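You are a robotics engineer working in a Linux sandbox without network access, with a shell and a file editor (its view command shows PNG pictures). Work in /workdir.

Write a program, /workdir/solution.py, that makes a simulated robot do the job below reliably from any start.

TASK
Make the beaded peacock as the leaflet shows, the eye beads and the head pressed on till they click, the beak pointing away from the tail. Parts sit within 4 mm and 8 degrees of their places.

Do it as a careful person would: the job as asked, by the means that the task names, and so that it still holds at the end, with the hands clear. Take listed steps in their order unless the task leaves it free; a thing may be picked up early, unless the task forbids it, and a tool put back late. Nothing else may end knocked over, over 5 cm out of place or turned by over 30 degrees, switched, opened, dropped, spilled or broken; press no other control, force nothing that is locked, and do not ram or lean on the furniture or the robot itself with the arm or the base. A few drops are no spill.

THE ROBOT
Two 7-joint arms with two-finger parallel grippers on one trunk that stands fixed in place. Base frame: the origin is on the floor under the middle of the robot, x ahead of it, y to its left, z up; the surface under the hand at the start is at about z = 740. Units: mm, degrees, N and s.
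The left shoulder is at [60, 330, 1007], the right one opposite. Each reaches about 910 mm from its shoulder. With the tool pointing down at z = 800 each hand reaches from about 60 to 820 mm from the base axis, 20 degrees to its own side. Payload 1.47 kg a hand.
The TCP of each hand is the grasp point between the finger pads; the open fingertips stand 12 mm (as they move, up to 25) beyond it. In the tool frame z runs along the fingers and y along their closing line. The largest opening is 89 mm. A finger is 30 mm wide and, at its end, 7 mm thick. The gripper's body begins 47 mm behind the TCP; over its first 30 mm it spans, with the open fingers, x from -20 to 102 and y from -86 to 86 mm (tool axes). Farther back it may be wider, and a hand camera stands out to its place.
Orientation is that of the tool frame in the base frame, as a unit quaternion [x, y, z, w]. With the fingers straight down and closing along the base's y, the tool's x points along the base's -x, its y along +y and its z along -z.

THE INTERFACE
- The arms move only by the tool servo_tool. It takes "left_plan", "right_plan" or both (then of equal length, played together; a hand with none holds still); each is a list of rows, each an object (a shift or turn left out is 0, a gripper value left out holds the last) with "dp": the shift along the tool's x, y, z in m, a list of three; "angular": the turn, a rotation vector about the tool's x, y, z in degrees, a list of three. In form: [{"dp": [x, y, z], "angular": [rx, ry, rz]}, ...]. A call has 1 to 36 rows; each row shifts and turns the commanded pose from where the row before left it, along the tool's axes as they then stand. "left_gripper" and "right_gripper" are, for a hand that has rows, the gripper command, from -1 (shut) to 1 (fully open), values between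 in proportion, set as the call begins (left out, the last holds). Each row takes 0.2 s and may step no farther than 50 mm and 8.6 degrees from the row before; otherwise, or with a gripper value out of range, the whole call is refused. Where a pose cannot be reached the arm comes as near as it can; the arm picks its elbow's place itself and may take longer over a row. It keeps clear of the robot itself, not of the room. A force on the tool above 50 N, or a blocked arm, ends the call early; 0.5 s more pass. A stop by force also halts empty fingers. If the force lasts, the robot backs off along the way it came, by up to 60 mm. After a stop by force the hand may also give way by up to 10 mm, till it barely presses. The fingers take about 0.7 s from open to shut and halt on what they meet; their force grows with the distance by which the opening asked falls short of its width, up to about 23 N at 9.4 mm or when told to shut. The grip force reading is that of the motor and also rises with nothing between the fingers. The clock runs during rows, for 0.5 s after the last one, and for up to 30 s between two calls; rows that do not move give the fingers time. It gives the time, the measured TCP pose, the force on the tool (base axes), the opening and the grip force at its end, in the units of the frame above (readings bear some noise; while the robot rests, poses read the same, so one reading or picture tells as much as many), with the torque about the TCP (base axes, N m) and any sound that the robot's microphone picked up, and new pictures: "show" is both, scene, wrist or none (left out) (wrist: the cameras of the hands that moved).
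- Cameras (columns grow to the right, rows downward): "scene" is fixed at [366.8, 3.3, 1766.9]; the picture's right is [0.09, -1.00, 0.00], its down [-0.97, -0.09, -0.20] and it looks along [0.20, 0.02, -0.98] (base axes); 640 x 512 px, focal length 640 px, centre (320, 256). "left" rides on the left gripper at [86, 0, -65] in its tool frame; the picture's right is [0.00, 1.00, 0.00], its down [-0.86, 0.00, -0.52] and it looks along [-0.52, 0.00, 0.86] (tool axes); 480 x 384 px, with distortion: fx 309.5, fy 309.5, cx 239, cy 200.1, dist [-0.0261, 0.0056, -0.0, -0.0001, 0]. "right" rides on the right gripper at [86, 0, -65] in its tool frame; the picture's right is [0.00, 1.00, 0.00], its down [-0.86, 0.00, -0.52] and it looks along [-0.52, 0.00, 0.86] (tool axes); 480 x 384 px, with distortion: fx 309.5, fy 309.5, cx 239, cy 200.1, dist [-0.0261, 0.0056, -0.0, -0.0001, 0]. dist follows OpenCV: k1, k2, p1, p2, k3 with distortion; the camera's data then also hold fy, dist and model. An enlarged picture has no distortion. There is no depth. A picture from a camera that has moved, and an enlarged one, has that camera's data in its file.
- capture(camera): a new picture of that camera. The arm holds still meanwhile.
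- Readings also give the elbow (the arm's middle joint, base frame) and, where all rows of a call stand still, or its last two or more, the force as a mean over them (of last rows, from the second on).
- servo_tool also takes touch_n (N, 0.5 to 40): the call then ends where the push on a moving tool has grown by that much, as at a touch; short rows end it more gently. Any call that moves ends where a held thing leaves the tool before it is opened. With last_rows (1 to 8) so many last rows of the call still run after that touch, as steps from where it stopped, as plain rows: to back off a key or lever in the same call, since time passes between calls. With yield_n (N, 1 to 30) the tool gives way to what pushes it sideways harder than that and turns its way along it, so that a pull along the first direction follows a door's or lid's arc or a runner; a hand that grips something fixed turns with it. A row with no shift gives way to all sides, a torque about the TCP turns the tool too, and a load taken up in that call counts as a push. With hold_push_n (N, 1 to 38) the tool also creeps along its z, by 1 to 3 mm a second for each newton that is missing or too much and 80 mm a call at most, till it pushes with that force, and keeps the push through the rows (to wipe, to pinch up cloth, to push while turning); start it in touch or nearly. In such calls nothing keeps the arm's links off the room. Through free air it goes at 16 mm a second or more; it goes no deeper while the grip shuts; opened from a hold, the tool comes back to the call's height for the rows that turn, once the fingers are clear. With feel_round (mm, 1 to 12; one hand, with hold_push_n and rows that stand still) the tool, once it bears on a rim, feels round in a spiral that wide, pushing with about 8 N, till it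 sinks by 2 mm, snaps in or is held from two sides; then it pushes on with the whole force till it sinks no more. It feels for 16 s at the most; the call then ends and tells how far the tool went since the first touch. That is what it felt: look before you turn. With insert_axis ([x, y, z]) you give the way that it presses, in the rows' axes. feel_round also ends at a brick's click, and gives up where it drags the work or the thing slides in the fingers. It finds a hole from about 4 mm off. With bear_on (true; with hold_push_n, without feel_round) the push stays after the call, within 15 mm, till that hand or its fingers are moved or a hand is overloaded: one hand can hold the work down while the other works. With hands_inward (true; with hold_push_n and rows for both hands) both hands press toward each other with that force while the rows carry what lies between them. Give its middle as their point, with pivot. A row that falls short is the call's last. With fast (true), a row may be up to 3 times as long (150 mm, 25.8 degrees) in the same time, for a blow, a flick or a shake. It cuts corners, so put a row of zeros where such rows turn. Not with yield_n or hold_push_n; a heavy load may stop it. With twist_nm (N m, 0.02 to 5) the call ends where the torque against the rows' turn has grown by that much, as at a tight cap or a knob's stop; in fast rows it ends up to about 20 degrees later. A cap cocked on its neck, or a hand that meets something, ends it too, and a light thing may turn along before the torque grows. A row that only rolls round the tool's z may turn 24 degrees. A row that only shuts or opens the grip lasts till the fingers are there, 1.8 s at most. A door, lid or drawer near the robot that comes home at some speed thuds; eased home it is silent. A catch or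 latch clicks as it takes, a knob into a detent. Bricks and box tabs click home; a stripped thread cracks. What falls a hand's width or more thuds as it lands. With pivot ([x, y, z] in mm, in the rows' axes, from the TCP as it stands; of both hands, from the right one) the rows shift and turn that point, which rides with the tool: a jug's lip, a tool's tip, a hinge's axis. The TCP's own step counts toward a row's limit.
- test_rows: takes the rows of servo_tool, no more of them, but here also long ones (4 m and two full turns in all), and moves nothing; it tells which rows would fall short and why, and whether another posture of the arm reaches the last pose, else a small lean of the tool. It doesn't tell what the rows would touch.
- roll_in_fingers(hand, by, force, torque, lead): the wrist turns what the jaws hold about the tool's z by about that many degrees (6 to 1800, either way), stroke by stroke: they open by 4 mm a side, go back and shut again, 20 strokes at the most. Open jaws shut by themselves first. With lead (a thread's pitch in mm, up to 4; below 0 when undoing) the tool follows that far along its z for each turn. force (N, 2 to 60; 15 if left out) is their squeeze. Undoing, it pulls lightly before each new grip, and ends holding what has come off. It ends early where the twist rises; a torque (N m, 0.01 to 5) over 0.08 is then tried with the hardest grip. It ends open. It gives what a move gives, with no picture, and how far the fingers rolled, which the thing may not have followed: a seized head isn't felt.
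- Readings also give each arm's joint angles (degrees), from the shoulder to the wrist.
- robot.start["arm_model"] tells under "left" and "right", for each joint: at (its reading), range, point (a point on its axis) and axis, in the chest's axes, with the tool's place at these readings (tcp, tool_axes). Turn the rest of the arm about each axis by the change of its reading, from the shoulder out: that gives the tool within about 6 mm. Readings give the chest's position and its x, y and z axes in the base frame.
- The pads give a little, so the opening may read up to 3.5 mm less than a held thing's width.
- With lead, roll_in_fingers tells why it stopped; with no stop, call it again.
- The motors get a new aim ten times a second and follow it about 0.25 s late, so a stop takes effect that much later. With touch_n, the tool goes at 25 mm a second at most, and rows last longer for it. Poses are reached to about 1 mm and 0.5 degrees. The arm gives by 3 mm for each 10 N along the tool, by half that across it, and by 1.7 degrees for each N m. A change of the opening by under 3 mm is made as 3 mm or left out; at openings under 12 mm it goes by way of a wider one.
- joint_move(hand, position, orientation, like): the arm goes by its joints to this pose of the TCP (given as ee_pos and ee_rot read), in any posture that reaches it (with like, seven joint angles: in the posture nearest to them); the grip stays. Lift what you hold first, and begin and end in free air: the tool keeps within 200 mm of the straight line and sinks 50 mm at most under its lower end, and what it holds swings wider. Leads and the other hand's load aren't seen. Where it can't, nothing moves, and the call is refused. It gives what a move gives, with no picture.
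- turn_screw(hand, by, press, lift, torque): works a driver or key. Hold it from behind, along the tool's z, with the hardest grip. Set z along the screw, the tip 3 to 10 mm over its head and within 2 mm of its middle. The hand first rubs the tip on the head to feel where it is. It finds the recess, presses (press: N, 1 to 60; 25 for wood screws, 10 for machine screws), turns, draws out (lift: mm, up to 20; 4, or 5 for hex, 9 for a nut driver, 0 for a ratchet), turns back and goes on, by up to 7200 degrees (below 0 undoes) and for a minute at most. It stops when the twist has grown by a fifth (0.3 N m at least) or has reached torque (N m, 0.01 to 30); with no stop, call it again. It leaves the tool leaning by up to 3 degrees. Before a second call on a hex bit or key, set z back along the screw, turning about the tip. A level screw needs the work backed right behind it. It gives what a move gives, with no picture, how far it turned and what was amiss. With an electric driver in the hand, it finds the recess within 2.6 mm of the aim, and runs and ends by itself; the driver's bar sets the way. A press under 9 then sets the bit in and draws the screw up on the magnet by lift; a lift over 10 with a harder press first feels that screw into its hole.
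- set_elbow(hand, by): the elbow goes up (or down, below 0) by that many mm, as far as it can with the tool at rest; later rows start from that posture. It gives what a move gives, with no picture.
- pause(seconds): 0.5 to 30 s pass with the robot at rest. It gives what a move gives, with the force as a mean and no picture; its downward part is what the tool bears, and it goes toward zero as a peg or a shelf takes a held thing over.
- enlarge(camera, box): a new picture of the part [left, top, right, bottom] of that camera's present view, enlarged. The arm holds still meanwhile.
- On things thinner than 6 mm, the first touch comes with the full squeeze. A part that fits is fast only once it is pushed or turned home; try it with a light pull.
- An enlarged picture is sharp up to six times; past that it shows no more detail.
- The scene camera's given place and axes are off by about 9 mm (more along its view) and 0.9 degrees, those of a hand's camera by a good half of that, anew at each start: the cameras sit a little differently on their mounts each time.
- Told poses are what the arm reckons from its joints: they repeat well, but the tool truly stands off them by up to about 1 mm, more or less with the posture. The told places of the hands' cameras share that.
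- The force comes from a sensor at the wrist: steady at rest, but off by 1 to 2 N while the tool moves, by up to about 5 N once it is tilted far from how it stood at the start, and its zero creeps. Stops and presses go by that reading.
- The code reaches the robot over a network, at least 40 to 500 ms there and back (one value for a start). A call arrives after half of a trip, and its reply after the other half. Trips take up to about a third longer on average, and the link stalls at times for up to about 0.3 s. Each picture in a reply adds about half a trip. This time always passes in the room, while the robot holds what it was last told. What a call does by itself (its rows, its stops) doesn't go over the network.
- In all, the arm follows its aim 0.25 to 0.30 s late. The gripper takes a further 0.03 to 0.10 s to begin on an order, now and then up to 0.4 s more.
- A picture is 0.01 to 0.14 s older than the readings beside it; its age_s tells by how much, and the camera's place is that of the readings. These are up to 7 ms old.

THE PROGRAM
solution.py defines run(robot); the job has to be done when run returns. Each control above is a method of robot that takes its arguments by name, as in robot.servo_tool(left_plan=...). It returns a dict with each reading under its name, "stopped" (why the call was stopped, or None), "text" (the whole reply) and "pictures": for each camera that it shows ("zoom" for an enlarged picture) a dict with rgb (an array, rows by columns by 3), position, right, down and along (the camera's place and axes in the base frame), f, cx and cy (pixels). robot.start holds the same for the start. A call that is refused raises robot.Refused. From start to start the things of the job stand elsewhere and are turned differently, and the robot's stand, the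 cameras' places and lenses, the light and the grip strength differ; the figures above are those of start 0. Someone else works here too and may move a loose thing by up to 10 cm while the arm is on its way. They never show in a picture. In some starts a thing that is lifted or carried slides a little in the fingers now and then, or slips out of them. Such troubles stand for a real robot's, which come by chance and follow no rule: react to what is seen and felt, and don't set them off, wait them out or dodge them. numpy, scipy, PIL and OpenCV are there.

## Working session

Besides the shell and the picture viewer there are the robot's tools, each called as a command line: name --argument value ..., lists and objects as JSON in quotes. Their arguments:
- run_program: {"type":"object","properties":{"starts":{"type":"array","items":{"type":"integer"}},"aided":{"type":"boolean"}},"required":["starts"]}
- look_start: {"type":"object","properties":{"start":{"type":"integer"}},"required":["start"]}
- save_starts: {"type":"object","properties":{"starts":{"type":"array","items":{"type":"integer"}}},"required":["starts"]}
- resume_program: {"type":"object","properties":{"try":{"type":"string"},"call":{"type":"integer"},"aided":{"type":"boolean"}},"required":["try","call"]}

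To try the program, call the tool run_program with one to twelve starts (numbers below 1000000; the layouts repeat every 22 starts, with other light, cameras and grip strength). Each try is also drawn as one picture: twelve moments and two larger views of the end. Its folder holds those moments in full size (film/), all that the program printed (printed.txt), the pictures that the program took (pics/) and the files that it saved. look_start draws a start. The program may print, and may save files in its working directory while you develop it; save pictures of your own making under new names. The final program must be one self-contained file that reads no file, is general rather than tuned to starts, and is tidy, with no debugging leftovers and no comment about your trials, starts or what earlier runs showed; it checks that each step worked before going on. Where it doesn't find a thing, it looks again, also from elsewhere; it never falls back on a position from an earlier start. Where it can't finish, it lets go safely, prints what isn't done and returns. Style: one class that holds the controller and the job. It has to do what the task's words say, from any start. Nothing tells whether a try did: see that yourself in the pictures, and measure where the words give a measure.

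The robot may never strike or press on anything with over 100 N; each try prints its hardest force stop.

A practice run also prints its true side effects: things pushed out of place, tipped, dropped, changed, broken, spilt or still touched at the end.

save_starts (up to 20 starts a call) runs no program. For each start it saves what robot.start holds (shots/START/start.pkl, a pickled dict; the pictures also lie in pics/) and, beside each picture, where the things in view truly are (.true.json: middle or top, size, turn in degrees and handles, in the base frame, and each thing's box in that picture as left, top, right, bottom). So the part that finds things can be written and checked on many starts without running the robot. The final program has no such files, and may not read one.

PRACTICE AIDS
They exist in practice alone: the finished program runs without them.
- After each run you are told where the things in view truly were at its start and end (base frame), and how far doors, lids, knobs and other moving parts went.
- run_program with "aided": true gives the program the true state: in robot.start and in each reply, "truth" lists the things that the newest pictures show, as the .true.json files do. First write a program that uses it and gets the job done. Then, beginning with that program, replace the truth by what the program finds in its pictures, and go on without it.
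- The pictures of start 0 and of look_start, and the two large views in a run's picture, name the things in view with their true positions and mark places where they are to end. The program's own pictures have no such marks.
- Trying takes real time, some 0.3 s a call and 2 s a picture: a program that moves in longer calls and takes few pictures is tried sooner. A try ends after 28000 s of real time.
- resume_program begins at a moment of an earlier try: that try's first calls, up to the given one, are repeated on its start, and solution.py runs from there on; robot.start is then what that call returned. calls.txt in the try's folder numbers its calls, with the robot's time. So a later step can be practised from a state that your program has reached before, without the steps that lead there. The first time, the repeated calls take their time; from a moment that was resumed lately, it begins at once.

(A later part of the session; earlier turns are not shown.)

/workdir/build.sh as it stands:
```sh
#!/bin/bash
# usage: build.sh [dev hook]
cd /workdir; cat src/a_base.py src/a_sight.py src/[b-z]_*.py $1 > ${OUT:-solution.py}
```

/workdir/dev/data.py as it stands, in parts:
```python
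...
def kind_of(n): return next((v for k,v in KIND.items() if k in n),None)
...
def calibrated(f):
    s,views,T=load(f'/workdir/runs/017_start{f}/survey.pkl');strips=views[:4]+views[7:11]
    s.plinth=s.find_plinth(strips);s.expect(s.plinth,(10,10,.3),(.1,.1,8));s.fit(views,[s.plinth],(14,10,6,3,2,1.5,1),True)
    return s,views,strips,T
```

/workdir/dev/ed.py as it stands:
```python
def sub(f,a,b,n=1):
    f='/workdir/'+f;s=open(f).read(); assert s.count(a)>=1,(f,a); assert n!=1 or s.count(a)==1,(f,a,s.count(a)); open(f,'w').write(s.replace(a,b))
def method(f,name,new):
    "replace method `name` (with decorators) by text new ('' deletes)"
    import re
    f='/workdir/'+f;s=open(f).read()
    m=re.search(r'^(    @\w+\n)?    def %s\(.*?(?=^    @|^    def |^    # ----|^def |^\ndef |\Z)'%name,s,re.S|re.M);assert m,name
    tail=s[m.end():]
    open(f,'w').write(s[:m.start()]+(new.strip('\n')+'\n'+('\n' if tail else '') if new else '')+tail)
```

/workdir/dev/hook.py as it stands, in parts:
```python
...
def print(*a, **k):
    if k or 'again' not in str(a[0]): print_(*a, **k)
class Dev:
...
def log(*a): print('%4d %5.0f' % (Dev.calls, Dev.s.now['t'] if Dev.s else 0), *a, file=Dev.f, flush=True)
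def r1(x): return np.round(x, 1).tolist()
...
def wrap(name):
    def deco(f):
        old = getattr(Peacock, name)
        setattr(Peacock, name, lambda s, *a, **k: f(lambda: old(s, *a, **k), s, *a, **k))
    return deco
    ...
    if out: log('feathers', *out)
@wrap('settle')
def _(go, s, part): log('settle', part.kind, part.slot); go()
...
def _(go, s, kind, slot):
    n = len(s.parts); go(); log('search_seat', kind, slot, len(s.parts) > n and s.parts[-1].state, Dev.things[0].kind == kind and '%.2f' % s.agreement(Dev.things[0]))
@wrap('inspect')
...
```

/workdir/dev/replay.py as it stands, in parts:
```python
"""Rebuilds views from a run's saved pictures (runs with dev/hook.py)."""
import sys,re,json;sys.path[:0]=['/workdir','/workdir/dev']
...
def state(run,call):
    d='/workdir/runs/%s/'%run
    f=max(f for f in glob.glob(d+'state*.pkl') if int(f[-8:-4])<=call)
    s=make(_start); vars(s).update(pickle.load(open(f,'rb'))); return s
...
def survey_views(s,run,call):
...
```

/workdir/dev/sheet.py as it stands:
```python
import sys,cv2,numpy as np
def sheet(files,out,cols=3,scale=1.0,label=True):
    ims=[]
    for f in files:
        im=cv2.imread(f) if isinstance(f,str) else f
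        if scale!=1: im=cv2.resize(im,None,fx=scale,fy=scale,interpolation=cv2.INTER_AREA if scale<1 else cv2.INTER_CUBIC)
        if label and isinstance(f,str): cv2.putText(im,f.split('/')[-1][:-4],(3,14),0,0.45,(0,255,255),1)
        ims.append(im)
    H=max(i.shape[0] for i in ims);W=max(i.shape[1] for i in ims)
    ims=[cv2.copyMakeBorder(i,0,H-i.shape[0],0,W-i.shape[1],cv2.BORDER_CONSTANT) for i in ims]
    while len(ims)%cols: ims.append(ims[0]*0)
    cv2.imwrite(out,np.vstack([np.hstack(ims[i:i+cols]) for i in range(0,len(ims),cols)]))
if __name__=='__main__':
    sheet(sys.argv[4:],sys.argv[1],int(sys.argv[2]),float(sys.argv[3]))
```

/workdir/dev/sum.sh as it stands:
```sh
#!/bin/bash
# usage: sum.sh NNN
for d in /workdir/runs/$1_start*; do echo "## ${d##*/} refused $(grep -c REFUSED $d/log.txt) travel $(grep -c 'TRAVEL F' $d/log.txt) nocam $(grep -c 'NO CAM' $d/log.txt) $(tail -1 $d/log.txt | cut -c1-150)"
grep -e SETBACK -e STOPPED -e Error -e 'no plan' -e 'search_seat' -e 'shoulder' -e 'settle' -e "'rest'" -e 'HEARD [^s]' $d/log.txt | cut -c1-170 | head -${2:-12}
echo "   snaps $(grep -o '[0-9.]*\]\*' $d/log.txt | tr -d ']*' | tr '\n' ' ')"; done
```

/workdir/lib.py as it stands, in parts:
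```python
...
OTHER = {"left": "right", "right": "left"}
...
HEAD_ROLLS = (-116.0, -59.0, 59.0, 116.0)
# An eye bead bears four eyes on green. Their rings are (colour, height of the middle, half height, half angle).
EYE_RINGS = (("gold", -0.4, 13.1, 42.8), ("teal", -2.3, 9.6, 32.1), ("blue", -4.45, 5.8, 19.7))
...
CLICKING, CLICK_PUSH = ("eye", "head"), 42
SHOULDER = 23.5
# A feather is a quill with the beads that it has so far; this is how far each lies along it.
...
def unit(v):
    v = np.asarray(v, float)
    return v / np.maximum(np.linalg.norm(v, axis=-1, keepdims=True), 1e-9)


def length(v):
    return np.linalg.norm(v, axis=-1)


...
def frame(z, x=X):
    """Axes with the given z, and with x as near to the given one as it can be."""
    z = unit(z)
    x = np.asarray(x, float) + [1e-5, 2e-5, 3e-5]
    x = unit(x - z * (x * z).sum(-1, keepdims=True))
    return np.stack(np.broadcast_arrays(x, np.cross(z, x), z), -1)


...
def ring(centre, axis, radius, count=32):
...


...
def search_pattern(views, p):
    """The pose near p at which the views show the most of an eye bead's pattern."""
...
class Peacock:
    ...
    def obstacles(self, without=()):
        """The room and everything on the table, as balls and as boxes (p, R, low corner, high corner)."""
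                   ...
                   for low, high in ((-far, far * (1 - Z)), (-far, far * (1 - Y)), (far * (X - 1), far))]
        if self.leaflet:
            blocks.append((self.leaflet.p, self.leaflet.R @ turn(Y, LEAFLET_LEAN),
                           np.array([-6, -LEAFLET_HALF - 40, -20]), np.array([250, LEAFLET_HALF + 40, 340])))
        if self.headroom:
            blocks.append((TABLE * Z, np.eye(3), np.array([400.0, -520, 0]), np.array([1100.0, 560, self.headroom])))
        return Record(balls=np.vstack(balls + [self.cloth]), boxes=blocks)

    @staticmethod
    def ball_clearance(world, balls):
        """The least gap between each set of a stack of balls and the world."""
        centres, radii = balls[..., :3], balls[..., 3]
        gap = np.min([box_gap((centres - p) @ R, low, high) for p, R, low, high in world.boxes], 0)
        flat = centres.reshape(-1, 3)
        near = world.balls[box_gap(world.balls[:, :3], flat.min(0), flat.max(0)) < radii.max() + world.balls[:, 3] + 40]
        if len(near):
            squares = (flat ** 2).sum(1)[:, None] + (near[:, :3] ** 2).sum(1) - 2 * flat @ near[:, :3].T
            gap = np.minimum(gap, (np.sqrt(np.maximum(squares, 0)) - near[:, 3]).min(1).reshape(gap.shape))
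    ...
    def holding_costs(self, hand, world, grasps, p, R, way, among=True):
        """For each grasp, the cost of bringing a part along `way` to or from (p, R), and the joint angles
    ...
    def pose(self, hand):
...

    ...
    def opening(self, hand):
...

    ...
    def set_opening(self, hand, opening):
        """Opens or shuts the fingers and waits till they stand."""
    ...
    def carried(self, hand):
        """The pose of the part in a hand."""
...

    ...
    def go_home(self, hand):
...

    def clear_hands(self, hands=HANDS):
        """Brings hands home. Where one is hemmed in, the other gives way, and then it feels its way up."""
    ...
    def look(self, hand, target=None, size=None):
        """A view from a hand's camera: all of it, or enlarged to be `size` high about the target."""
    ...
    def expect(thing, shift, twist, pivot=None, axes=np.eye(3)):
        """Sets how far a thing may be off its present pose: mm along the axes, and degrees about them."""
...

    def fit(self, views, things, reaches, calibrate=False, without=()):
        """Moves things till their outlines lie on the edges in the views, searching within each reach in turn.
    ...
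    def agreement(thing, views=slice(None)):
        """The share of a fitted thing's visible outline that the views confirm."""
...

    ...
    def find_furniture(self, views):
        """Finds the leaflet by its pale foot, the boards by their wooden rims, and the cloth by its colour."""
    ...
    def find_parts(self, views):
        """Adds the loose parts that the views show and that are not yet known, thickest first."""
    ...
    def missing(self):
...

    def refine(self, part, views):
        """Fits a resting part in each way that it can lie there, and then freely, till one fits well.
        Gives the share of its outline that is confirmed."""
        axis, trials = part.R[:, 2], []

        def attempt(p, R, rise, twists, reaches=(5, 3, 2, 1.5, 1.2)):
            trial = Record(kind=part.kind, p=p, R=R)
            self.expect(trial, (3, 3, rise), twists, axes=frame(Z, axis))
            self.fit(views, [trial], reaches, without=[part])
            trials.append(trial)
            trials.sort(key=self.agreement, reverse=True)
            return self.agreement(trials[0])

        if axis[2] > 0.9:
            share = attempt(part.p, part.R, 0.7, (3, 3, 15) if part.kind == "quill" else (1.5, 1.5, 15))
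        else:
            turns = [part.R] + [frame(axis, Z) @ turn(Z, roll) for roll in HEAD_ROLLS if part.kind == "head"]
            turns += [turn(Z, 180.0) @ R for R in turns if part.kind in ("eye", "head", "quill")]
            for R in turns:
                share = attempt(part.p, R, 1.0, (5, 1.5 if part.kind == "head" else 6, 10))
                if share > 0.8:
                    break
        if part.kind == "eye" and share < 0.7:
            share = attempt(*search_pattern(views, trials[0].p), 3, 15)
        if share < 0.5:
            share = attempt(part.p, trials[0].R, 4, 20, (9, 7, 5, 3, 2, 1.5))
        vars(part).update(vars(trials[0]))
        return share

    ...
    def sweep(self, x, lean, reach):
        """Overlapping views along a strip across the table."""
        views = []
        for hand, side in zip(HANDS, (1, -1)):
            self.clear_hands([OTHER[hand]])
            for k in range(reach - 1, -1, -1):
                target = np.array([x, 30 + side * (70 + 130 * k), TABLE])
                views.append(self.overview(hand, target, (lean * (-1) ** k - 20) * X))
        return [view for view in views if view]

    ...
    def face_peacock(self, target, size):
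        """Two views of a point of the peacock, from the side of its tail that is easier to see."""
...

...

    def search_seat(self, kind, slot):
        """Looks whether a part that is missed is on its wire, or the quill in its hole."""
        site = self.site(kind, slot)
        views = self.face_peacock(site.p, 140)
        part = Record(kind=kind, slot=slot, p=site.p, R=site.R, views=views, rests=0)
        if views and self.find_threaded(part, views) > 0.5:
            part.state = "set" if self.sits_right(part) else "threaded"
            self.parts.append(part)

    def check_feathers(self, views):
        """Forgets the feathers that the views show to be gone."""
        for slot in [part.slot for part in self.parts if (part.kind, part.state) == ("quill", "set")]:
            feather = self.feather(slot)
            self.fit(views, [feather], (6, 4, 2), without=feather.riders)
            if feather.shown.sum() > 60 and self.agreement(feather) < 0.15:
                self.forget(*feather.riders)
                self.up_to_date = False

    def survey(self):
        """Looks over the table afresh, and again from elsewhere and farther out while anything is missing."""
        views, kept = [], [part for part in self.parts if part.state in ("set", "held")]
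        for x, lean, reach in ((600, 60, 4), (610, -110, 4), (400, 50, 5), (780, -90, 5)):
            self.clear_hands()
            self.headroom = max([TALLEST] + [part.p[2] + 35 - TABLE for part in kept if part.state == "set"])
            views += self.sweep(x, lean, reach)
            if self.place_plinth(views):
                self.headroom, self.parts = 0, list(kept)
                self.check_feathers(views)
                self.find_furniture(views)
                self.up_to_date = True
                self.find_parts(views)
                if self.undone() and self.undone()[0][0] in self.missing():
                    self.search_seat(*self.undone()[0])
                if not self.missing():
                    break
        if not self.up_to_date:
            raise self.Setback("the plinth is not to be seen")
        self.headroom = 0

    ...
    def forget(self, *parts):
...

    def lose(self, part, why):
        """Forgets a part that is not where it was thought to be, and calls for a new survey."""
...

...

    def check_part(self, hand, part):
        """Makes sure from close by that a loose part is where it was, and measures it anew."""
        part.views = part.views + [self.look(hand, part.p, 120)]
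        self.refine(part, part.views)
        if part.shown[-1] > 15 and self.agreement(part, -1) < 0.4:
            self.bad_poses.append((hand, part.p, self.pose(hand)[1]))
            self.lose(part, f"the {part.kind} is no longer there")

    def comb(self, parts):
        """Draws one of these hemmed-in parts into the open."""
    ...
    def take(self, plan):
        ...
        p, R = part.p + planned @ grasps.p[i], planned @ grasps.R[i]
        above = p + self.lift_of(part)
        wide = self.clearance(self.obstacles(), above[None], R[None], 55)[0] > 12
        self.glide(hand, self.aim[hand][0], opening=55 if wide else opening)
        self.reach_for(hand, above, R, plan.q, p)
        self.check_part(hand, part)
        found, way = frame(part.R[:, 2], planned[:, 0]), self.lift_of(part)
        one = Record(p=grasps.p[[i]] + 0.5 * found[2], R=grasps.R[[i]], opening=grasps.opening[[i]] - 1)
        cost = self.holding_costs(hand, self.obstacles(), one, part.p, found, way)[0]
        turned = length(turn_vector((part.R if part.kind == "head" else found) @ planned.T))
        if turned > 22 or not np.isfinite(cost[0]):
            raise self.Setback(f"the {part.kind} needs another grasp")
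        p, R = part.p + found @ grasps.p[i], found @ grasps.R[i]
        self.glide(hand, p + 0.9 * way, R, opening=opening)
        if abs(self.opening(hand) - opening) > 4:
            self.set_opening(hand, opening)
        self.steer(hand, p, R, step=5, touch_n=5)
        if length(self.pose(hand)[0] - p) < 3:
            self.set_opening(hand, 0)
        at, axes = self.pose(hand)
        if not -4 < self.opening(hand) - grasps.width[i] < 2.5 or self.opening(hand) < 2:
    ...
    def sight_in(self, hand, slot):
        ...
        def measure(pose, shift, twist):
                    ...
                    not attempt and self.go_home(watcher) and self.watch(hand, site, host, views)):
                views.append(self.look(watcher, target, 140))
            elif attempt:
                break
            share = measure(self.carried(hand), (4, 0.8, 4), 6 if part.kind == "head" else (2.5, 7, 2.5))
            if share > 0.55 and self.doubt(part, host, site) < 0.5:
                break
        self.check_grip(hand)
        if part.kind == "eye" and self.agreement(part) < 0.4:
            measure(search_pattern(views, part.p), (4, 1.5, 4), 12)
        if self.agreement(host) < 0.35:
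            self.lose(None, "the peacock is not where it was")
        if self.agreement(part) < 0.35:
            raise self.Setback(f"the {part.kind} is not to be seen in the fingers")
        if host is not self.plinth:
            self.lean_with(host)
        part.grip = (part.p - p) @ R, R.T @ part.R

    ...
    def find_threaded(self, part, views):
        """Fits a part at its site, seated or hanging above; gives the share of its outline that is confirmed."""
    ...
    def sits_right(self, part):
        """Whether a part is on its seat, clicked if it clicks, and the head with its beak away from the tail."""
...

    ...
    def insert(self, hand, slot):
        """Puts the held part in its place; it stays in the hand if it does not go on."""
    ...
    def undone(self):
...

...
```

View /workdir/v/a.jpg

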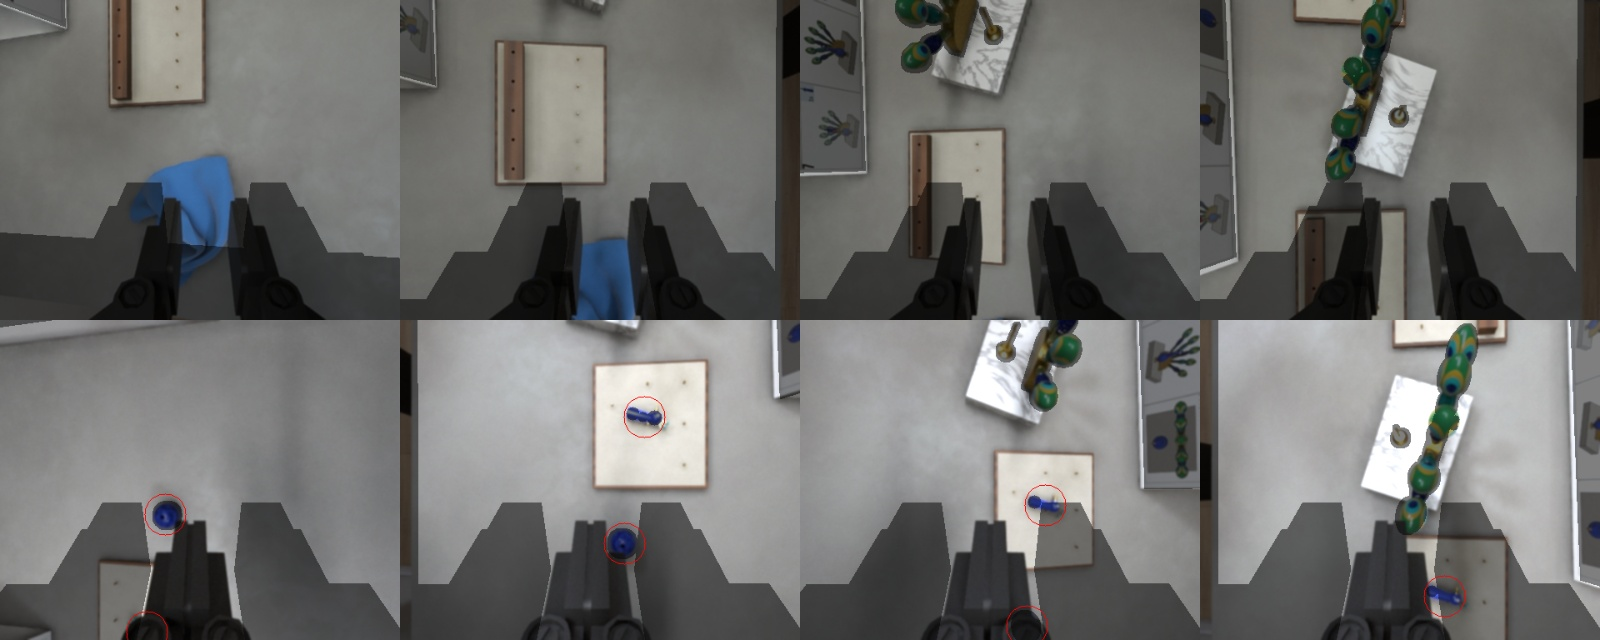

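```bash
cd /workdir && cat > /tmp/a.py <<'E'
import sys;sys.path.insert(0,'/workdir/dev')
from replay import *
import lib,replay
run='021_start14'
s=state(run,722)
old=replay.view
replay.view=lambda s,run,c,h: old(s,run,c,h,0 if h=='right' else 37)
V=survey_views(s,run,829); print(len(V))
s.parts=[p for p in s.parts if p.state=='set']
refine=s.refine
def spy(part,v):
    p=part.p; a=refine(part,v); print('refine',part.kind,p.round(),part.p.round(),'%.2f'%a); return a
s.refine=spy
m=lib.match
def spm(views,kind,*a):
    r=m(views,kind,*a)
    if r[2][1]<-100: print(kind,'%.0f %.2f'%r[:2],r[2].round())
    return r
lib.match=spm
s.find_parts(V[:8]); print(s.missing())
E
python /tmp/a.py
```

```text
24
navy 490 0.74 [ 671. -198.  758.]
body -60 -0.05 [ 671. -199.  761.]
head 582 0.58 [ 670. -199.  759.]
refine head [ 670. -199.  759.] [ 670. -199.  759.] 0.56
navy 123 0.87 [ 653. -380.  749.]
head 112 0.77 [ 643. -383.  765.]
refine eye [669.  42. 785.] [673.  41. 788.] 0.26
navy 120 0.82 [ 653. -381.  749.]
head 114 0.82 [ 643. -382.  765.]
navy 124 0.90 [ 653. -379.  749.]
head 112 0.87 [ 641. -391.  765.]
['eye', 'body']
```

```bash
cd /workdir && cat > /tmp/e.py <<'E'
import sys;sys.path.insert(0,'/workdir/dev')
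from ed import *
sub('src/a_base.py','SHOULDER = 23.5','SHOULDER = 24.5')
sub('src/a_base.py','''# An eye bead bears four''','''# A lying eye bead rests level or with its tip down by this slope.
EYE_DIP = 0.3
# An eye bead bears four''')
sub('src/f_see.py','''            for R in turns:
                share = attempt(part.p, R, 1.0''','''            turns += [frame(side * unit(axis * [1, 1, 0]) - EYE_DIP * Z) for side in (1, -1) if part.kind == "eye"]
            for R in turns:
                share = attempt(part.p, R, 1.0''')
g='src/g_job.py'
sub(g,'''            self.clear_hands([OTHER[hand]])
            for k in range(reach''','''            self.clear_hands([OTHER[hand]])
            if not self.held[hand] and self.opening(hand) < 80 and self.go_home(hand):
                self.set_opening(hand, 89)
            for k in range(reach''')
method(g,'search_seat','''
    def search_seat(self, kind, slot):
        """Looks whether a part is on its wire, or the quill in its hole, if it is missed or seen near there."""
        site = self.site(kind, slot)
        near = [part for part in self.parts if (part.kind, part.state) == (kind, "loose") and length(part.p - site.p) < 25]
        if near or kind in self.missing():
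            self.forget(*near)
            views = self.face_peacock(site.p, 140)
            part = Record(kind=kind, slot=slot, p=site.p, R=site.R, views=views, rests=0)
            if views and self.find_threaded(part, views) > 0.45:
                part.state = "set" if self.sits_right(part) else "threaded"
                near = [part]
            self.parts += near
''')
method(g,'check_feathers','''
    def check_feathers(self, views):
        """Forgets the feathers that these views, and new ones from close by, show to be gone."""
        def gone(feather, views):
            self.fit(views, [feather], (6, 4, 2), without=feather.riders)
            return feather.shown.sum() > 60 and self.agreement(feather) < 0.2

        for slot in [part.slot for part in self.parts if (part.kind, part.state) == ("quill", "set")]:
            feather = self.feather(slot)
            if gone(feather, views) and gone(self.feather(slot), self.face_peacock(feather.p, 180) or views):
                self.forget(*feather.riders)
                self.up_to_date = False
''')
sub(g,'''                self.headroom, self.parts = 0, list(kept)
                self.check_feathers(views)
                self.find_furniture(views)
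                self.up_to_date = True
                self.find_parts(views)
                if self.undone() and self.undone()[0][0] in self.missing():
                    self.search_seat(*self.undone()[0])
''','''                self.parts = list(kept)
                self.check_feathers(views)
                self.headroom, self.up_to_date, kept = 0, True, list(self.parts)
                self.find_furniture(views)
                self.find_parts(views)
                if self.undone():
                    self.search_seat(*self.undone()[0])
''')
method(g,'check_part','''
    def check_part(self, hand, part):
        """Makes sure from close by that a part is where it was, and measures it anew."""
        part.views = part.views + [self.look(hand, part.p, 120)]
        (self.refine if part.state == "loose" else self.find_threaded)(part, part.views)
        if part.shown[-1] > 15 and self.agreement(part, -1) < 0.33:
            self.bad_poses.append((hand, part.p, self.pose(hand)[1]))
            self.lose(part, f"the {part.kind} is no longer there")
''')
sub(g,'''        cost = self.holding_costs(hand, self.obstacles(), one, part.p, found, way)[0]
''','''        cost = self.holding_costs(hand, self.obstacles([part]), one, part.p, found, way)[0]
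''')
sub(g,'''        if turned > 22 or not np.isfinite(cost[0]):
''','''        if turned > 22 or not np.isfinite(cost[0]):
            self.bad_poses.append((hand, p, R))
''')
sub(g,'''        if part.kind == "eye" and self.agreement(part) < 0.4:
            measure(search_pattern(views, part.p), (4, 1.5, 4), 12)
''','''        slipped = self.agreement(part) < 0.6 and self.search_fingers(hand, views)
        if slipped and self.agreement(slipped) > self.agreement(part) + 0.08:
            measure((slipped.p, slipped.R), (3, 1, 3), 6)
''')
sub(g,'''    @staticmethod
    def doubt(''','''    def search_fingers(self, hand, views):
        """The best fit of the held part if it has slid far in the fingers, or an eye bead if it has turned over."""
        kind, (p, R), tool, trials = self.held[hand].kind, self.carried(hand), self.pose(hand)[1], []
        poses = [(p + by, R) for by in [*ring(np.zeros(3), tool[:, 1], 10, 6), *np.outer((-20, 20), R[:, 2])]]
        for p, R in poses + ([search_pattern(views, p)] if kind == "eye" else []):
            trials.append(Record(kind=kind, p=p, R=R))
            self.expect(trials[-1], (4, 1.5, 4), 8, axes=tool)
            self.fit(views, trials[-1:], (7, 4, 2.5, 1.5, 1))
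        return max(trials, key=self.agreement)

    @staticmethod
    def doubt(''')
sub('dev/hook.py',"@wrap('settle')","""@wrap('search_fingers')
def _(go, s, hand, views):
    keep = Dev.views, Dev.things; t = go(); Dev.views, Dev.things = keep; part = s.held[hand]
    log('search_fingers %.2f against %.2f' % (s.agreement(t), s.agreement(part)), r1((t.p - part.p) @ s.pose(hand)[1]), 'TAKEN' * (s.agreement(t) > s.agreement(part) + 0.08).item()); return t
@wrap('settle')""")
sub('dev/hook.py',"""    n = len(s.parts); go(); log('search_seat', kind, slot, len(s.parts) > n and s.parts[-1].state, Dev.things[0].kind == kind and '%.2f' % s.agreement(Dev.things[0]))""","""    n = Dev.calls; go()
    if Dev.calls > n: log('search_seat', kind, slot, s.parts[-1].kind, s.parts[-1].state, '%.2f' % s.agreement(s.parts[-1]))""")
sub('dev/sum.sh',"-e 'settle'","-e 'settle' -e TAKEN")
E
python /tmp/e.py && OUT=lib.py ./build.sh && cat > /tmp/a.py <<'E'
import sys;sys.path.insert(0,'/workdir/dev')
from replay import *
run='021_start15'
s=state(run,735)
V=survey_views(s,run,700); print(len(V))
s.parts=[p for p in s.parts if not (p.kind=='eye' and p.state=='loose')]
s.find_parts(V)
print([(p.p.round(),p.R[:,2].round(2),'%.2f'%s.agreement(p)) for p in s.parts if p.kind=='eye' and p.state=='loose'])
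E
python /tmp/a.py; cat dev/data.py | head -60
```

```text
8
[(array([737., -90., 754.]), array([ 0.2,  0.9, -0.3]), '0.61')]
import sys,pickle,glob,time;sys.path[:0]=['/workdir','/workdir/dev']
from lib import *
import lib
from sheet import sheet
np.set_printoptions(precision=1,suppress=True,linewidth=200)
cv2.setNumThreads(1)
KIND={'navy':'navy','teal':'teal','eye bead board':None,'quill board':None,'eye bead':'eye','body':'body','head':'head','quill':'quill','plinth':'plinth'}
def kind_of(n): return next((v for k,v in KIND.items() if k in n),None)
class R_:
    class Refused(Exception): pass
_G={}
def make(start):
    r=R_();r.start=start
    if _G:
        g=lib.grasp_table;lib.grasp_table=_G.get;s=Peacock(r);lib.grasp_table=g
    else: s=Peacock(r);_G.update(s.grasps)
    return s
def load(f):
    d=pickle.load(open(f,'rb'));s=make(d['start'])
    views=[s.develop(v['hand'],v,v['hands']) for v in d['views']]
    T={}
    for L in d['truth']:
        for t in L or []: T[(t['name'],tuple(np.round(np.array(t['centre'])/12)))]=t
    return s,views,list(T.values())
def draw(s,v,things,k=1,box=None):
    im=np.clip(v.image*130,0,255).astype(np.uint8)[...,::-1];im=cv2.resize(im,None,fx=k,fy=k,interpolation=cv2.INTER_CUBIC)
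    w=s.obstacles(things);w.balls=np.vstack([w.balls[w.balls[:,3]>1]]+[placed(FILLING[t.kind],t.p,t.R) for t in things if t.kind in FILLING]);w.boxes=[b for b in w.boxes if b[3][2]<50]+v.blocks
    for t in things:
        P,ways,off,noise,st=s.edges_of(v,t,w,1.2)
        for a,o,n,q in zip(project(v,P)[0],off,noise,st):
            cv2.circle(im,tuple(np.round(((a+.5)*k-.5)*16).astype(int)),10,(0,255,0) if q>0 and abs(o)<2.5*n else (0,255,255) if q>0 else (0,0,255),-1,cv2.LINE_AA,4)
    if box is not None:
        c=((project(v,box[0])[0]+.5)*k).astype(int);im=cv2.getRectSubPix(im,(box[1],box[1]),(float(c[0]),float(c[1])))
    return im
yaw=lambda R:np.degrees(np.arctan2(R[1,0],R[0,0])).round(1)
def calibrated(f):
    s,views,T=load(f'/workdir/runs/017_start{f}/survey.pkl');strips=views[:4]+views[7:11]
    s.plinth=s.find_plinth(strips);s.expect(s.plinth,(10,10,.3),(.1,.1,8));s.fit(views,[s.plinth],(14,10,6,3,2,1.5,1),True)
    return s,views,strips,T
```

```bash
cd /workdir && cat > /tmp/t.py <<'E'
import sys;sys.path.insert(0,'/workdir/dev')
from data import *
f=sys.argv[1]
s,views,strips,T=calibrated(f)
s.headroom=0; s.find_furniture(strips); t=time.time(); s.find_parts(strips)
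err=[]
for p in s.parts:
    d=[length(np.array(x['centre'])-p.p) for x in T if kind_of(x['name'])==p.kind]
    if d and p.kind!='head' and min(d)<20: err.append(min(d))
print(f,s.missing(),len(err),'max err %.1f'%max(err),'min agree %.2f'%min(map(s.agreement,s.parts)),'%.0fs'%(time.time()-t))
E
nproc; echo 0 2 3 6 7 8 11 13 16 19 20 21 | tr ' ' '\n' | OMP_NUM_THREADS=1 xargs -P 4 -n 1 python /tmp/t.py; sed -i "s/^SOFT = .*/SOFT = []/; s/^UNSETTLE = .*/UNSETTLE = []/; s/^CROOKED = .*/CROOKED = []/" dev/hook.py && ./build.sh dev/hook.py && python -c "import solution" && rm -f log.txt
```

```text
2
0 [] 15 max err 1.2 min agree 0.63 14s
6 [] 15 max err 2.0 min agree 0.65 16s
3 [] 15 max err 1.5 min agree 0.52 16s
2 [] 15 max err 1.4 min agree 0.55 20s
7 [] 15 max err 2.8 min agree 0.59 16s
8 [] 15 max err 3.3 min agree 0.66 15s
11 [] 15 max err 1.2 min agree 0.60 17s
13 [] 15 max err 1.7 min agree 0.57 16s
16 [] 15 max err 2.1 min agree 0.68 14s
19 [] 15 max err 2.0 min agree 0.58 21s
20 [] 15 max err 1.6 min agree 0.59 15s
21 [] 15 max err 3.9 min agree 0.66 12s
```

```bash
cd /workdir && grep -n '^SOFT\|^UNSETTLE\|^CROOKED' solution.py && grep -c search_fingers solution.py && ls runs | tail -3
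```

```text
2003:SOFT = []
2004:UNSETTLE = []
2005:CROOKED = []
4
021_start15
021_start17
021_start18
```

run_program --starts '[23,24,26,28,31,37,40,43]'

```text
start 23: the program ran to its end; ended at 1608 s after 756 calls; force stops 0; side effects: none; picture: runs/022_start23/film.png
truly, at the start (base frame, mm): peacock plinth middle [616.0, -7.0, 785.0], turned -64.0 degrees; quill middle [681.0, 315.0, 799.0], turned 90.0 degrees; large navy silk bead middle [652.0, 127.0, 766.0], turned -81.0 degrees; quill middle [682.0, 273.0, 799.0], turned 90.0 degrees; large teal silk bead middle [727.0, 306.0, 757.0], turned 62.0 degrees; quill middle [682.0, 231.0, 799.0], turned 90.0 degrees; large navy silk bead middle [651.0, 257.0, 766.0], turned 28.0 degrees; quill middle [682.0, 189.0, 799.0], turned 90.0 degrees; large teal silk bead middle [566.0, 140.0, 766.0], turned -13.0 degrees; quill middle [682.0, 147.0, 799.0], turned 90.0 degrees; large navy silk bead middle [605.0, 195.0, 766.0], turned 54.0 degrees; lapis body bead middle [538.0, -411.0, 761.0], turned 149.0 degrees; eye bead middle [657.0, -229.0, 762.0], turned 21.0 degrees; eye bead middle [738.0, -242.0, 753.0], turned -13.0 degrees; eye bead middle [638.0, -309.0, 762.0], turned 51.0 degrees; eye bead middle [596.0, -197.0, 762.0], turned -59.0 degrees
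truly, at the end (base frame, mm): peacock plinth middle [616.0, -7.0, 785.0], turned -64.0 degrees; quill middle [617.0, 47.0, 826.0], turned 95.0 degrees; large navy silk bead middle [666.0, -52.0, 839.0], turned -138.0 degrees; quill middle [660.0, -39.0, 826.0], turned 37.0 degrees; large teal silk bead middle [655.0, -27.0, 858.0], turned 8.0 degrees; quill middle [629.0, 29.0, 841.0], turned -140.0 degrees; large navy silk bead middle [640.0, 3.0, 865.0], turned 22.0 degrees; quill middle [651.0, -19.0, 841.0], turned 40.0 degrees; large teal silk bead middle [626.0, 37.0, 858.0], turned 117.0 degrees; quill middle [639.0, 4.0, 846.0], turned 42.0 degrees; large navy silk bead middle [610.0, 60.0, 839.0], turned -176.0 degrees; lapis body bead middle [594.0, -17.0, 797.0], turned 68.0 degrees; eye bead middle [678.0, -77.0, 866.0], turned 97.0 degrees; eye bead middle [639.0, 3.0, 904.0], turned -48.0 degrees; eye bead middle [597.0, 84.0, 866.0], turned -65.0 degrees; eye bead middle [661.0, -40.0, 894.0], turned 131.0 degrees
The peacock is complete.

start 24: the program ran to its end; ended at 1253 s after 760 calls; force stops 0; side effects: none; picture: runs/022_start24/film.png
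truly, at the start (base frame, mm): peacock plinth middle [551.0, -46.0, 785.0], turned -142.0 degrees; quill middle [631.0, 315.0, 799.0], turned 90.0 degrees; large navy silk bead middle [583.0, 339.0, 766.0], turned -146.0 degrees; quill middle [632.0, 273.0, 799.0], turned 90.0 degrees; large teal silk bead middle [712.0, 272.0, 757.0], turned 101.0 degrees; quill middle [632.0, 231.0, 799.0], turned 90.0 degrees; large navy silk bead middle [591.0, 183.0, 766.0], turned -178.0 degrees; quill middle [632.0, 189.0, 799.0], turned 90.0 degrees; large teal silk bead middle [559.0, 123.0, 766.0], turned 131.0 degrees; quill middle [632.0, 147.0, 799.0], turned 90.0 degrees; large navy silk bead middle [462.0, 167.0, 757.0], turned 139.0 degrees; lapis body bead middle [503.0, -326.0, 770.0], turned -50.0 degrees; eye bead middle [696.0, -210.0, 753.0], turned 72.0 degrees; eye bead middle [470.0, -277.0, 753.0], turned -137.0 degrees; eye bead middle [623.0, -340.0, 762.0], turned -47.0 degrees; eye bead middle [577.0, -200.0, 769.0], turned 90.0 degrees
truly, at the end (base frame, mm): peacock plinth middle [551.0, -46.0, 785.0], turned -142.0 degrees; quill middle [605.0, -36.0, 826.0], turned 118.0 degrees; large navy silk bead middle [520.0, -106.0, 839.0], turned -35.0 degrees; quill middle [530.0, -97.0, 826.0], turned -40.0 degrees; large teal silk bead middle [540.0, -88.0, 858.0], turned 105.0 degrees; quill middle [588.0, -49.0, 841.0], turned 143.0 degrees; large navy silk bead middle [565.0, -66.0, 865.0], turned -142.0 degrees; quill middle [547.0, -83.0, 841.0], turned -38.0 degrees; large teal silk bead middle [594.0, -43.0, 858.0], turned -180.0 degrees; quill middle [566.0, -66.0, 846.0], turned -36.0 degrees; large navy silk bead middle [616.0, -27.0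, 839.0], turned 26.0 degrees; lapis body bead middle [536.0, -27.0, 797.0], turned 29.0 degrees; eye bead middle [605.0, -33.0, 894.0], turned -140.0 degrees; eye bead middle [529.0, -98.0, 894.0], turned -71.0 degrees; eye bead middle [638.0, -9.0, 866.0], turned -175.0 degrees; eye bead middle [498.0, -124.0, 866.0], turned -54.0 degrees
The peacock is complete.

start 26: the program ran to its end; ended at 1870 s after 1044 calls; force stops 1, the hardest at 58 N; side effects: none; picture: runs/022_start26/film.png
truly, at the start (base frame, mm): peacock plinth middle [593.0, -47.0, 785.0], turned -90.0 degrees; quill middle [682.0, 265.0, 799.0], turned 90.0 degrees; large navy silk bead middle [590.0, 264.0, 766.0], turned 90.0 degrees; quill middle [682.0, 223.0, 799.0], turned 90.0 degrees; large teal silk bead middle [533.0, 140.0, 757.0], turned -40.0 degrees; quill middle [682.0, 181.0, 799.0], turned 90.0 degrees; large navy silk bead middle [749.0, 254.0, 757.0], turned -38.0 degrees; quill middle [682.0, 139.0, 799.0], turned 90.0 degrees; large teal silk bead middle [711.0, 60.0, 757.0], turned -35.0 degrees; quill middle [682.0, 97.0, 799.0], turned 90.0 degrees; large navy silk bead middle [765.0, 127.0, 757.0], turned -65.0 degrees; lapis body bead middle [529.0, -376.0, 761.0], turned -147.0 degrees; eye bead middle [741.0, -261.0, 753.0], turned -128.0 degrees; eye bead middle [702.0, -358.0, 762.0], turned 9.0 degrees; eye bead middle [750.0, -353.0, 753.0], turned -84.0 degrees; eye bead middle [581.0, -298.0, 762.0], turned 59.0 degrees
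truly, at the end (base frame, mm): peacock plinth middle [525.0, -39.0, 785.0], turned -84.0 degrees; quill middle [552.0, -37.0, 846.0], turned 130.0 degrees; large navy silk bead middle [543.0, 26.0, 839.0], turned 12.0 degrees; quill middle [545.0, 12.0, 826.0], turned 176.0 degrees; large teal silk bead middle [545.0, -1.0, 858.0], turned 47.0 degrees; quill middle [555.0, -84.0, 826.0], turned 15.0 degrees; large navy silk bead middle [556.0, -98.0, 839.0], turned -132.0 degrees; quill middle [547.0, -9.0, 841.0], turned -160.0 degrees; large teal silk bead middle [553.0, -71.0, 858.0], turned -34.0 degrees; quill middle [553.0, -62.0, 841.0], turned 19.0 degrees; large navy silk bead middle [552.0, -37.0, 865.0], turned -114.0 degrees; lapis body bead middle [501.0, -40.0, 797.0], turned 25.0 degrees; eye bead middle [543.0, 14.0, 894.0], turned -94.0 degrees; eye bead middle [553.0, -38.0, 904.0], turned 162.0 degrees; eye bead middle [554.0, -86.0, 894.0], turned 152.0 degrees; eye bead middle [539.0, 53.0, 866.0], turned -56.0 degrees
The peacock is complete.

start 28: the program ran to its end; ended at 1850 s after 984 calls; force stops 0; side effects: none; picture: runs/022_start28/film.png
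truly, at the start (base frame, mm): peacock plinth middle [630.0, -71.0, 785.0], turned 3.0 degrees; quill middle [681.0, 315.0, 799.0], turned 90.0 degrees; large navy silk bead middle [524.0, 310.0, 749.0], turned -106.0 degrees; quill middle [682.0, 273.0, 799.0], turned 90.0 degrees; large teal silk bead middle [523.0, 254.0, 749.0], turned -98.0 degrees; quill middle [682.0, 231.0, 799.0], turned 90.0 degrees; large navy silk bead middle [521.0, 153.0, 757.0], turned -180.0 degrees; quill middle [682.0, 189.0, 799.0], turned 90.0 degrees; large teal silk bead middle [620.0, 136.0, 766.0], turned 45.0 degrees; quill middle [682.0, 147.0, 799.0], turned 90.0 degrees; large navy silk bead middle [555.0, 164.0, 766.0], turned 81.0 degrees; lapis body bead middle [590.0, -413.0, 761.0], turned 2.0 degrees; eye bead middle [761.0, -286.0, 753.0], turned -153.0 degrees; eye bead middle [580.0, -198.0, 762.0], turned 9.0 degrees; eye bead middle [759.0, -385.0, 753.0], turned 138.0 degrees; eye bead middle [558.0, -266.0, 762.0], turned 76.0 degrees
truly, at the end (base frame, mm): peacock plinth middle [630.0, -71.0, 785.0], turned 3.0 degrees; quill middle [580.0, -46.0, 826.0], turned -18.0 degrees; large navy silk bead middle [628.0, -44.0, 865.0], turned 45.0 degrees; quill middle [676.0, -41.0, 826.0], turned 83.0 degrees; large teal silk bead middle [663.0, -45.0, 858.0], turned -98.0 degrees; quill middle [602.0, -46.0, 841.0], turned -73.0 degrees; large navy silk bead middle [566.0, -46.0, 839.0], turned 153.0 degrees; quill middle [655.0, -44.0, 841.0], turned 109.0 degrees; large teal silk bead middle [593.0, -47.0, 858.0], turned 66.0 degrees; quill middle [628.0, -44.0, 846.0], turned -27.0 degrees; large navy silk bead middle [690.0, -40.0, 839.0], turned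 53.0 degrees; lapis body bead middle [631.0, -94.0, 797.0], turned -17.0 degrees; eye bead middle [678.0, -45.0, 894.0], turned -118.0 degrees; eye bead middle [578.0, -47.0, 894.0], turned -70.0 degrees; eye bead middle [718.0, -37.0, 866.0], turned 137.0 degrees; eye bead middle [538.0, -47.0, 866.0], turned -66.0 degrees
The peacock is complete.

start 31: the program ran to its end; ended at 1347 s after 676 calls; force stops 0; side effects: none; picture: runs/022_start31/film.png
truly, at the start (base frame, mm): peacock plinth middle [657.0, -17.0, 785.0], turned 170.0 degrees; quill middle [681.0, 315.0, 799.0], turned 90.0 degrees; large navy silk bead middle [594.0, 362.0, 749.0], turned -9.0 degrees; quill middle [682.0, 273.0, 799.0], turned 90.0 degrees; large teal silk bead middle [624.0, 290.0, 766.0], turned 165.0 degrees; quill middle [682.0, 231.0, 799.0], turned 90.0 degrees; large navy silk bead middle [524.0, 194.0, 757.0], turned -167.0 degrees; quill middle [682.0, 189.0, 799.0], turned 90.0 degrees; large teal silk bead middle [508.0, 93.0, 757.0], turned -66.0 degrees; quill middle [682.0, 147.0, 799.0], turned 90.0 degrees; large navy silk bead middle [725.0, 166.0, 757.0], turned 137.0 degrees; lapis body bead middle [566.0, -405.0, 761.0], turned -27.0 degrees; eye bead middle [624.0, -334.0, 762.0], turned -22.0 degrees; eye bead middle [759.0, -325.0, 753.0], turned 34.0 degrees; eye bead middle [764.0, -264.0, 753.0], turned -97.0 degrees; eye bead middle [543.0, -294.0, 762.0], turned 45.0 degrees
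truly, at the end (base frame, mm): peacock plinth middle [657.0, -17.0, 785.0], turned 170.0 degrees; quill middle [700.0, -52.0, 826.0], turned 68.0 degrees; large navy silk bead middle [655.0, -41.0, 865.0], turned 86.0 degrees; quill middle [606.0, -34.0, 826.0], turned -90.0 degrees; large teal silk bead middle [619.0, -38.0, 858.0], turned 77.0 degrees; quill middle [679.0, -47.0, 841.0], turned 94.0 degrees; large navy silk bead middle [714.0, -56.0, 839.0], turned 139.0 degrees; quill middle [627.0, -39.0, 841.0], turned 50.0 degrees; large teal silk bead middle [688.0, -48.0, 858.0], turned 88.0 degrees; quill middle [654.0, -42.0, 846.0], turned 93.0 degrees; large navy silk bead middle [592.0, -30.0, 839.0], turned -41.0 degrees; lapis body bead middle [662.0, 7.0, 797.0], turned -178.0 degrees; eye bead middle [703.0, -51.0, 894.0], turned 139.0 degrees; eye bead middle [565.0, -25.0, 866.0], turned -83.0 degrees; eye bead middle [604.0, -36.0, 894.0], turned -72.0 degrees; eye bead middle [741.0, -61.0, 866.0], turned -178.0 degrees
The peacock is complete.

start 37: the program ran to its end; ended at 1526 s after 897 calls; force stops 0; side effects: none; picture: runs/022_start37/film.png
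truly, at the start (base frame, mm): peacock plinth middle [650.0, 135.0, 785.0], turned -77.0 degrees; quill middle [681.0, 465.0, 799.0], turned 90.0 degrees; large navy silk bead middle [818.0, 504.0, 757.0], turned -8.0 degrees; quill middle [681.0, 423.0, 799.0], turned 90.0 degrees; large teal silk bead middle [512.0, 454.0, 757.0], turned -143.0 degrees; quill middle [681.0, 381.0, 799.0], turned 90.0 degrees; large navy silk bead middle [515.0, 352.0, 757.0], turned 47.0 degrees; quill middle [681.0, 339.0, 799.0], turned 90.0 degrees; large teal silk bead middle [642.0, 280.0, 766.0], turned 33.0 degrees; quill middle [681.0, 297.0, 799.0], turned 90.0 degrees; large navy silk bead middle [725.0, 371.0, 757.0], turned 126.0 degrees; lapis body bead middle [561.0, -182.0, 770.0], turned -180.0 degrees; eye bead middle [650.0, -187.0, 762.0], turned -125.0 degrees; eye bead middle [737.0, -89.0, 753.0], turned -10.0 degrees; eye bead middle [485.0, -15.0, 753.0], turned -11.0 degrees; eye bead middle [607.0, -113.0, 762.0], turned 139.0 degrees
truly, at the end (base frame, mm): peacock plinth middle [650.0, 135.0, 785.0], turned -77.0 degrees; quill middle [674.0, 142.0, 846.0], turned 171.0 degrees; large navy silk bead middle [674.0, 142.0, 865.0], turned 148.0 degrees; quill middle [680.0, 115.0, 841.0], turned -1.0 degrees; large teal silk bead middle [667.0, 175.0, 858.0], turned 132.0 degrees; quill middle [669.0, 167.0, 841.0], turned 179.0 degrees; large navy silk bead middle [663.0, 202.0, 839.0], turned 151.0 degrees; quill middle [665.0, 188.0, 826.0], turned -178.0 degrees; large teal silk bead middle [682.0, 107.0, 858.0], turned -46.0 degrees; quill middle [687.0, 94.0, 826.0], turned 24.0 degrees; large navy silk bead middle [690.0, 81.0, 839.0],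 turned 9.0 degrees; lapis body bead middle [626.0, 131.0, 797.0], turned 131.0 degrees; eye bead middle [664.0, 190.0, 894.0], turned -125.0 degrees; eye bead middle [673.0, 143.0, 904.0], turned -84.0 degrees; eye bead middle [697.0, 54.0, 866.0], turned 37.0 degrees; eye bead middle [685.0, 92.0, 894.0], turned 71.0 degrees
The peacock is complete.

start 40: the program ran to its end; ended at 1443 s after 789 calls; force stops 0; side effects: none; picture: runs/022_start40/film.png
truly, at the start (base frame, mm): peacock plinth middle [633.0, 11.0, 785.0], turned -82.0 degrees; quill middle [681.0, 315.0, 799.0], turned 90.0 degrees; large navy silk bead middle [606.0, 333.0, 766.0], turned 144.0 degrees; quill middle [682.0, 273.0, 799.0], turned 90.0 degrees; large teal silk bead middle [514.0, 213.0, 749.0], turned -93.0 degrees; quill middle [682.0, 231.0, 799.0], turned 90.0 degrees; large navy silk bead middle [760.0, 240.0, 757.0], turned 99.0 degrees; quill middle [682.0, 189.0, 799.0], turned 90.0 degrees; large teal silk bead middle [570.0, 144.0, 766.0], turned 71.0 degrees; quill middle [682.0, 147.0, 799.0], turned 90.0 degrees; large navy silk bead middle [769.0, 306.0, 757.0], turned -104.0 degrees; lapis body bead middle [585.0, -423.0, 761.0], turned 180.0 degrees; eye bead middle [730.0, -336.0, 753.0], turned 59.0 degrees; eye bead middle [753.0, -285.0, 753.0], turned 128.0 degrees; eye bead middle [649.0, -335.0, 762.0], turned 122.0 degrees; eye bead middle [569.0, -260.0, 762.0], turned 61.0 degrees
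truly, at the end (base frame, mm): peacock plinth middle [633.0, 11.0, 785.0], turned -82.0 degrees; quill middle [653.0, 62.0, 826.0], turned 180.0 degrees; large navy silk bead middle [651.0, 76.0, 839.0], turned -175.0 degrees; quill middle [667.0, -34.0, 826.0], turned 154.0 degrees; large teal silk bead middle [663.0, -21.0, 858.0], turned -45.0 degrees; quill middle [656.0, 40.0, 841.0], turned -10.0 degrees; large navy silk bead middle [657.0, 14.0, 865.0], turned 7.0 degrees; quill middle [662.0, -12.0, 841.0], turned 114.0 degrees; large teal silk bead middle [654.0, 49.0, 858.0], turned 11.0 degrees; quill middle [658.0, 15.0, 846.0], turned 52.0 degrees; large navy silk bead middle [669.0, -48.0, 839.0], turned -176.0 degrees; lapis body bead middle [610.0, 7.0, 797.0], turned 78.0 degrees; eye bead middle [665.0, -36.0, 894.0], turned 121.0 degrees; eye bead middle [653.0, 64.0, 894.0], turned -141.0 degrees; eye bead middle [674.0, -75.0, 866.0], turned 95.0 degrees; eye bead middle [647.0, 103.0, 866.0], turned -95.0 degrees
The peacock is complete.

start 43: the program ran to its end; ended at 1179 s after 689 calls; force stops 0; side effects: none; picture: runs/022_start43/film.png
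truly, at the start (base frame, mm): peacock plinth middle [637.0, 141.0, 785.0], turned -21.0 degrees; quill middle [751.0, 469.0, 799.0], turned 86.0 degrees; large navy silk bead middle [582.0, 497.0, 757.0], turned -66.0 degrees; quill middle [747.0, 427.0, 799.0], turned 86.0 degrees; large teal silk bead middle [581.0, 424.0, 757.0], turned 136.0 degrees; quill middle [744.0, 385.0, 799.0], turned 86.0 degrees; large navy silk bead middle [652.0, 361.0, 766.0], turned 86.0 degrees; quill middle [741.0, 343.0, 799.0], turned 86.0 degrees; large teal silk bead middle [582.0, 294.0, 757.0], turned 17.0 degrees; quill middle [738.0, 301.0, 799.0], turned 86.0 degrees; large navy silk bead middle [697.0, 341.0, 766.0], turned 14.0 degrees; lapis body bead middle [646.0, -260.0, 761.0], turned 32.0 degrees; eye bead middle [695.0, -185.0, 762.0], turned 164.0 degrees; eye bead middle [805.0, -74.0, 753.0], turned 34.0 degrees; eye bead middle [578.0, -132.0, 753.0], turned 123.0 degrees; eye bead middle [805.0, -145.0, 753.0], turned 32.0 degrees
truly, at the end (base frame, mm): peacock plinth middle [637.0, 141.0, 785.0], turned -21.0 degrees; quill middle [647.0, 164.0, 846.0], turned 49.0 degrees; large navy silk bead middle [589.0, 190.0, 839.0], turned 96.0 degrees; quill middle [671.0, 156.0, 841.0], turned 54.0 degrees; large teal silk bead middle [679.0, 153.0, 858.0], turned 97.0 degrees; quill middle [621.0, 176.0, 841.0], turned 143.0 degrees; large navy silk bead middle [705.0, 144.0, 839.0], turned 164.0 degrees; quill middle [691.0, 149.0, 826.0], turned 59.0 degrees; large teal silk bead middle [614.0, 179.0, 858.0], turned -2.0 degrees; quill middle [602.0, 184.0, 826.0], turned -147.0 degrees; large navy silk bead middle [647.0, 163.0, 865.0], turned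 2.0 degrees; lapis body bead middle [628.0, 119.0, 797.0], turned -151.0 degrees; eye bead middle [563.0, 201.0, 866.0], turned -91.0 degrees; eye bead middle [647.0, 162.0, 904.0], turned 129.0 degrees; eye bead middle [731.0, 135.0, 866.0], turned 161.0 degrees; eye bead middle [693.0, 148.0, 894.0], turned -126.0 degrees
The peacock is complete.
```

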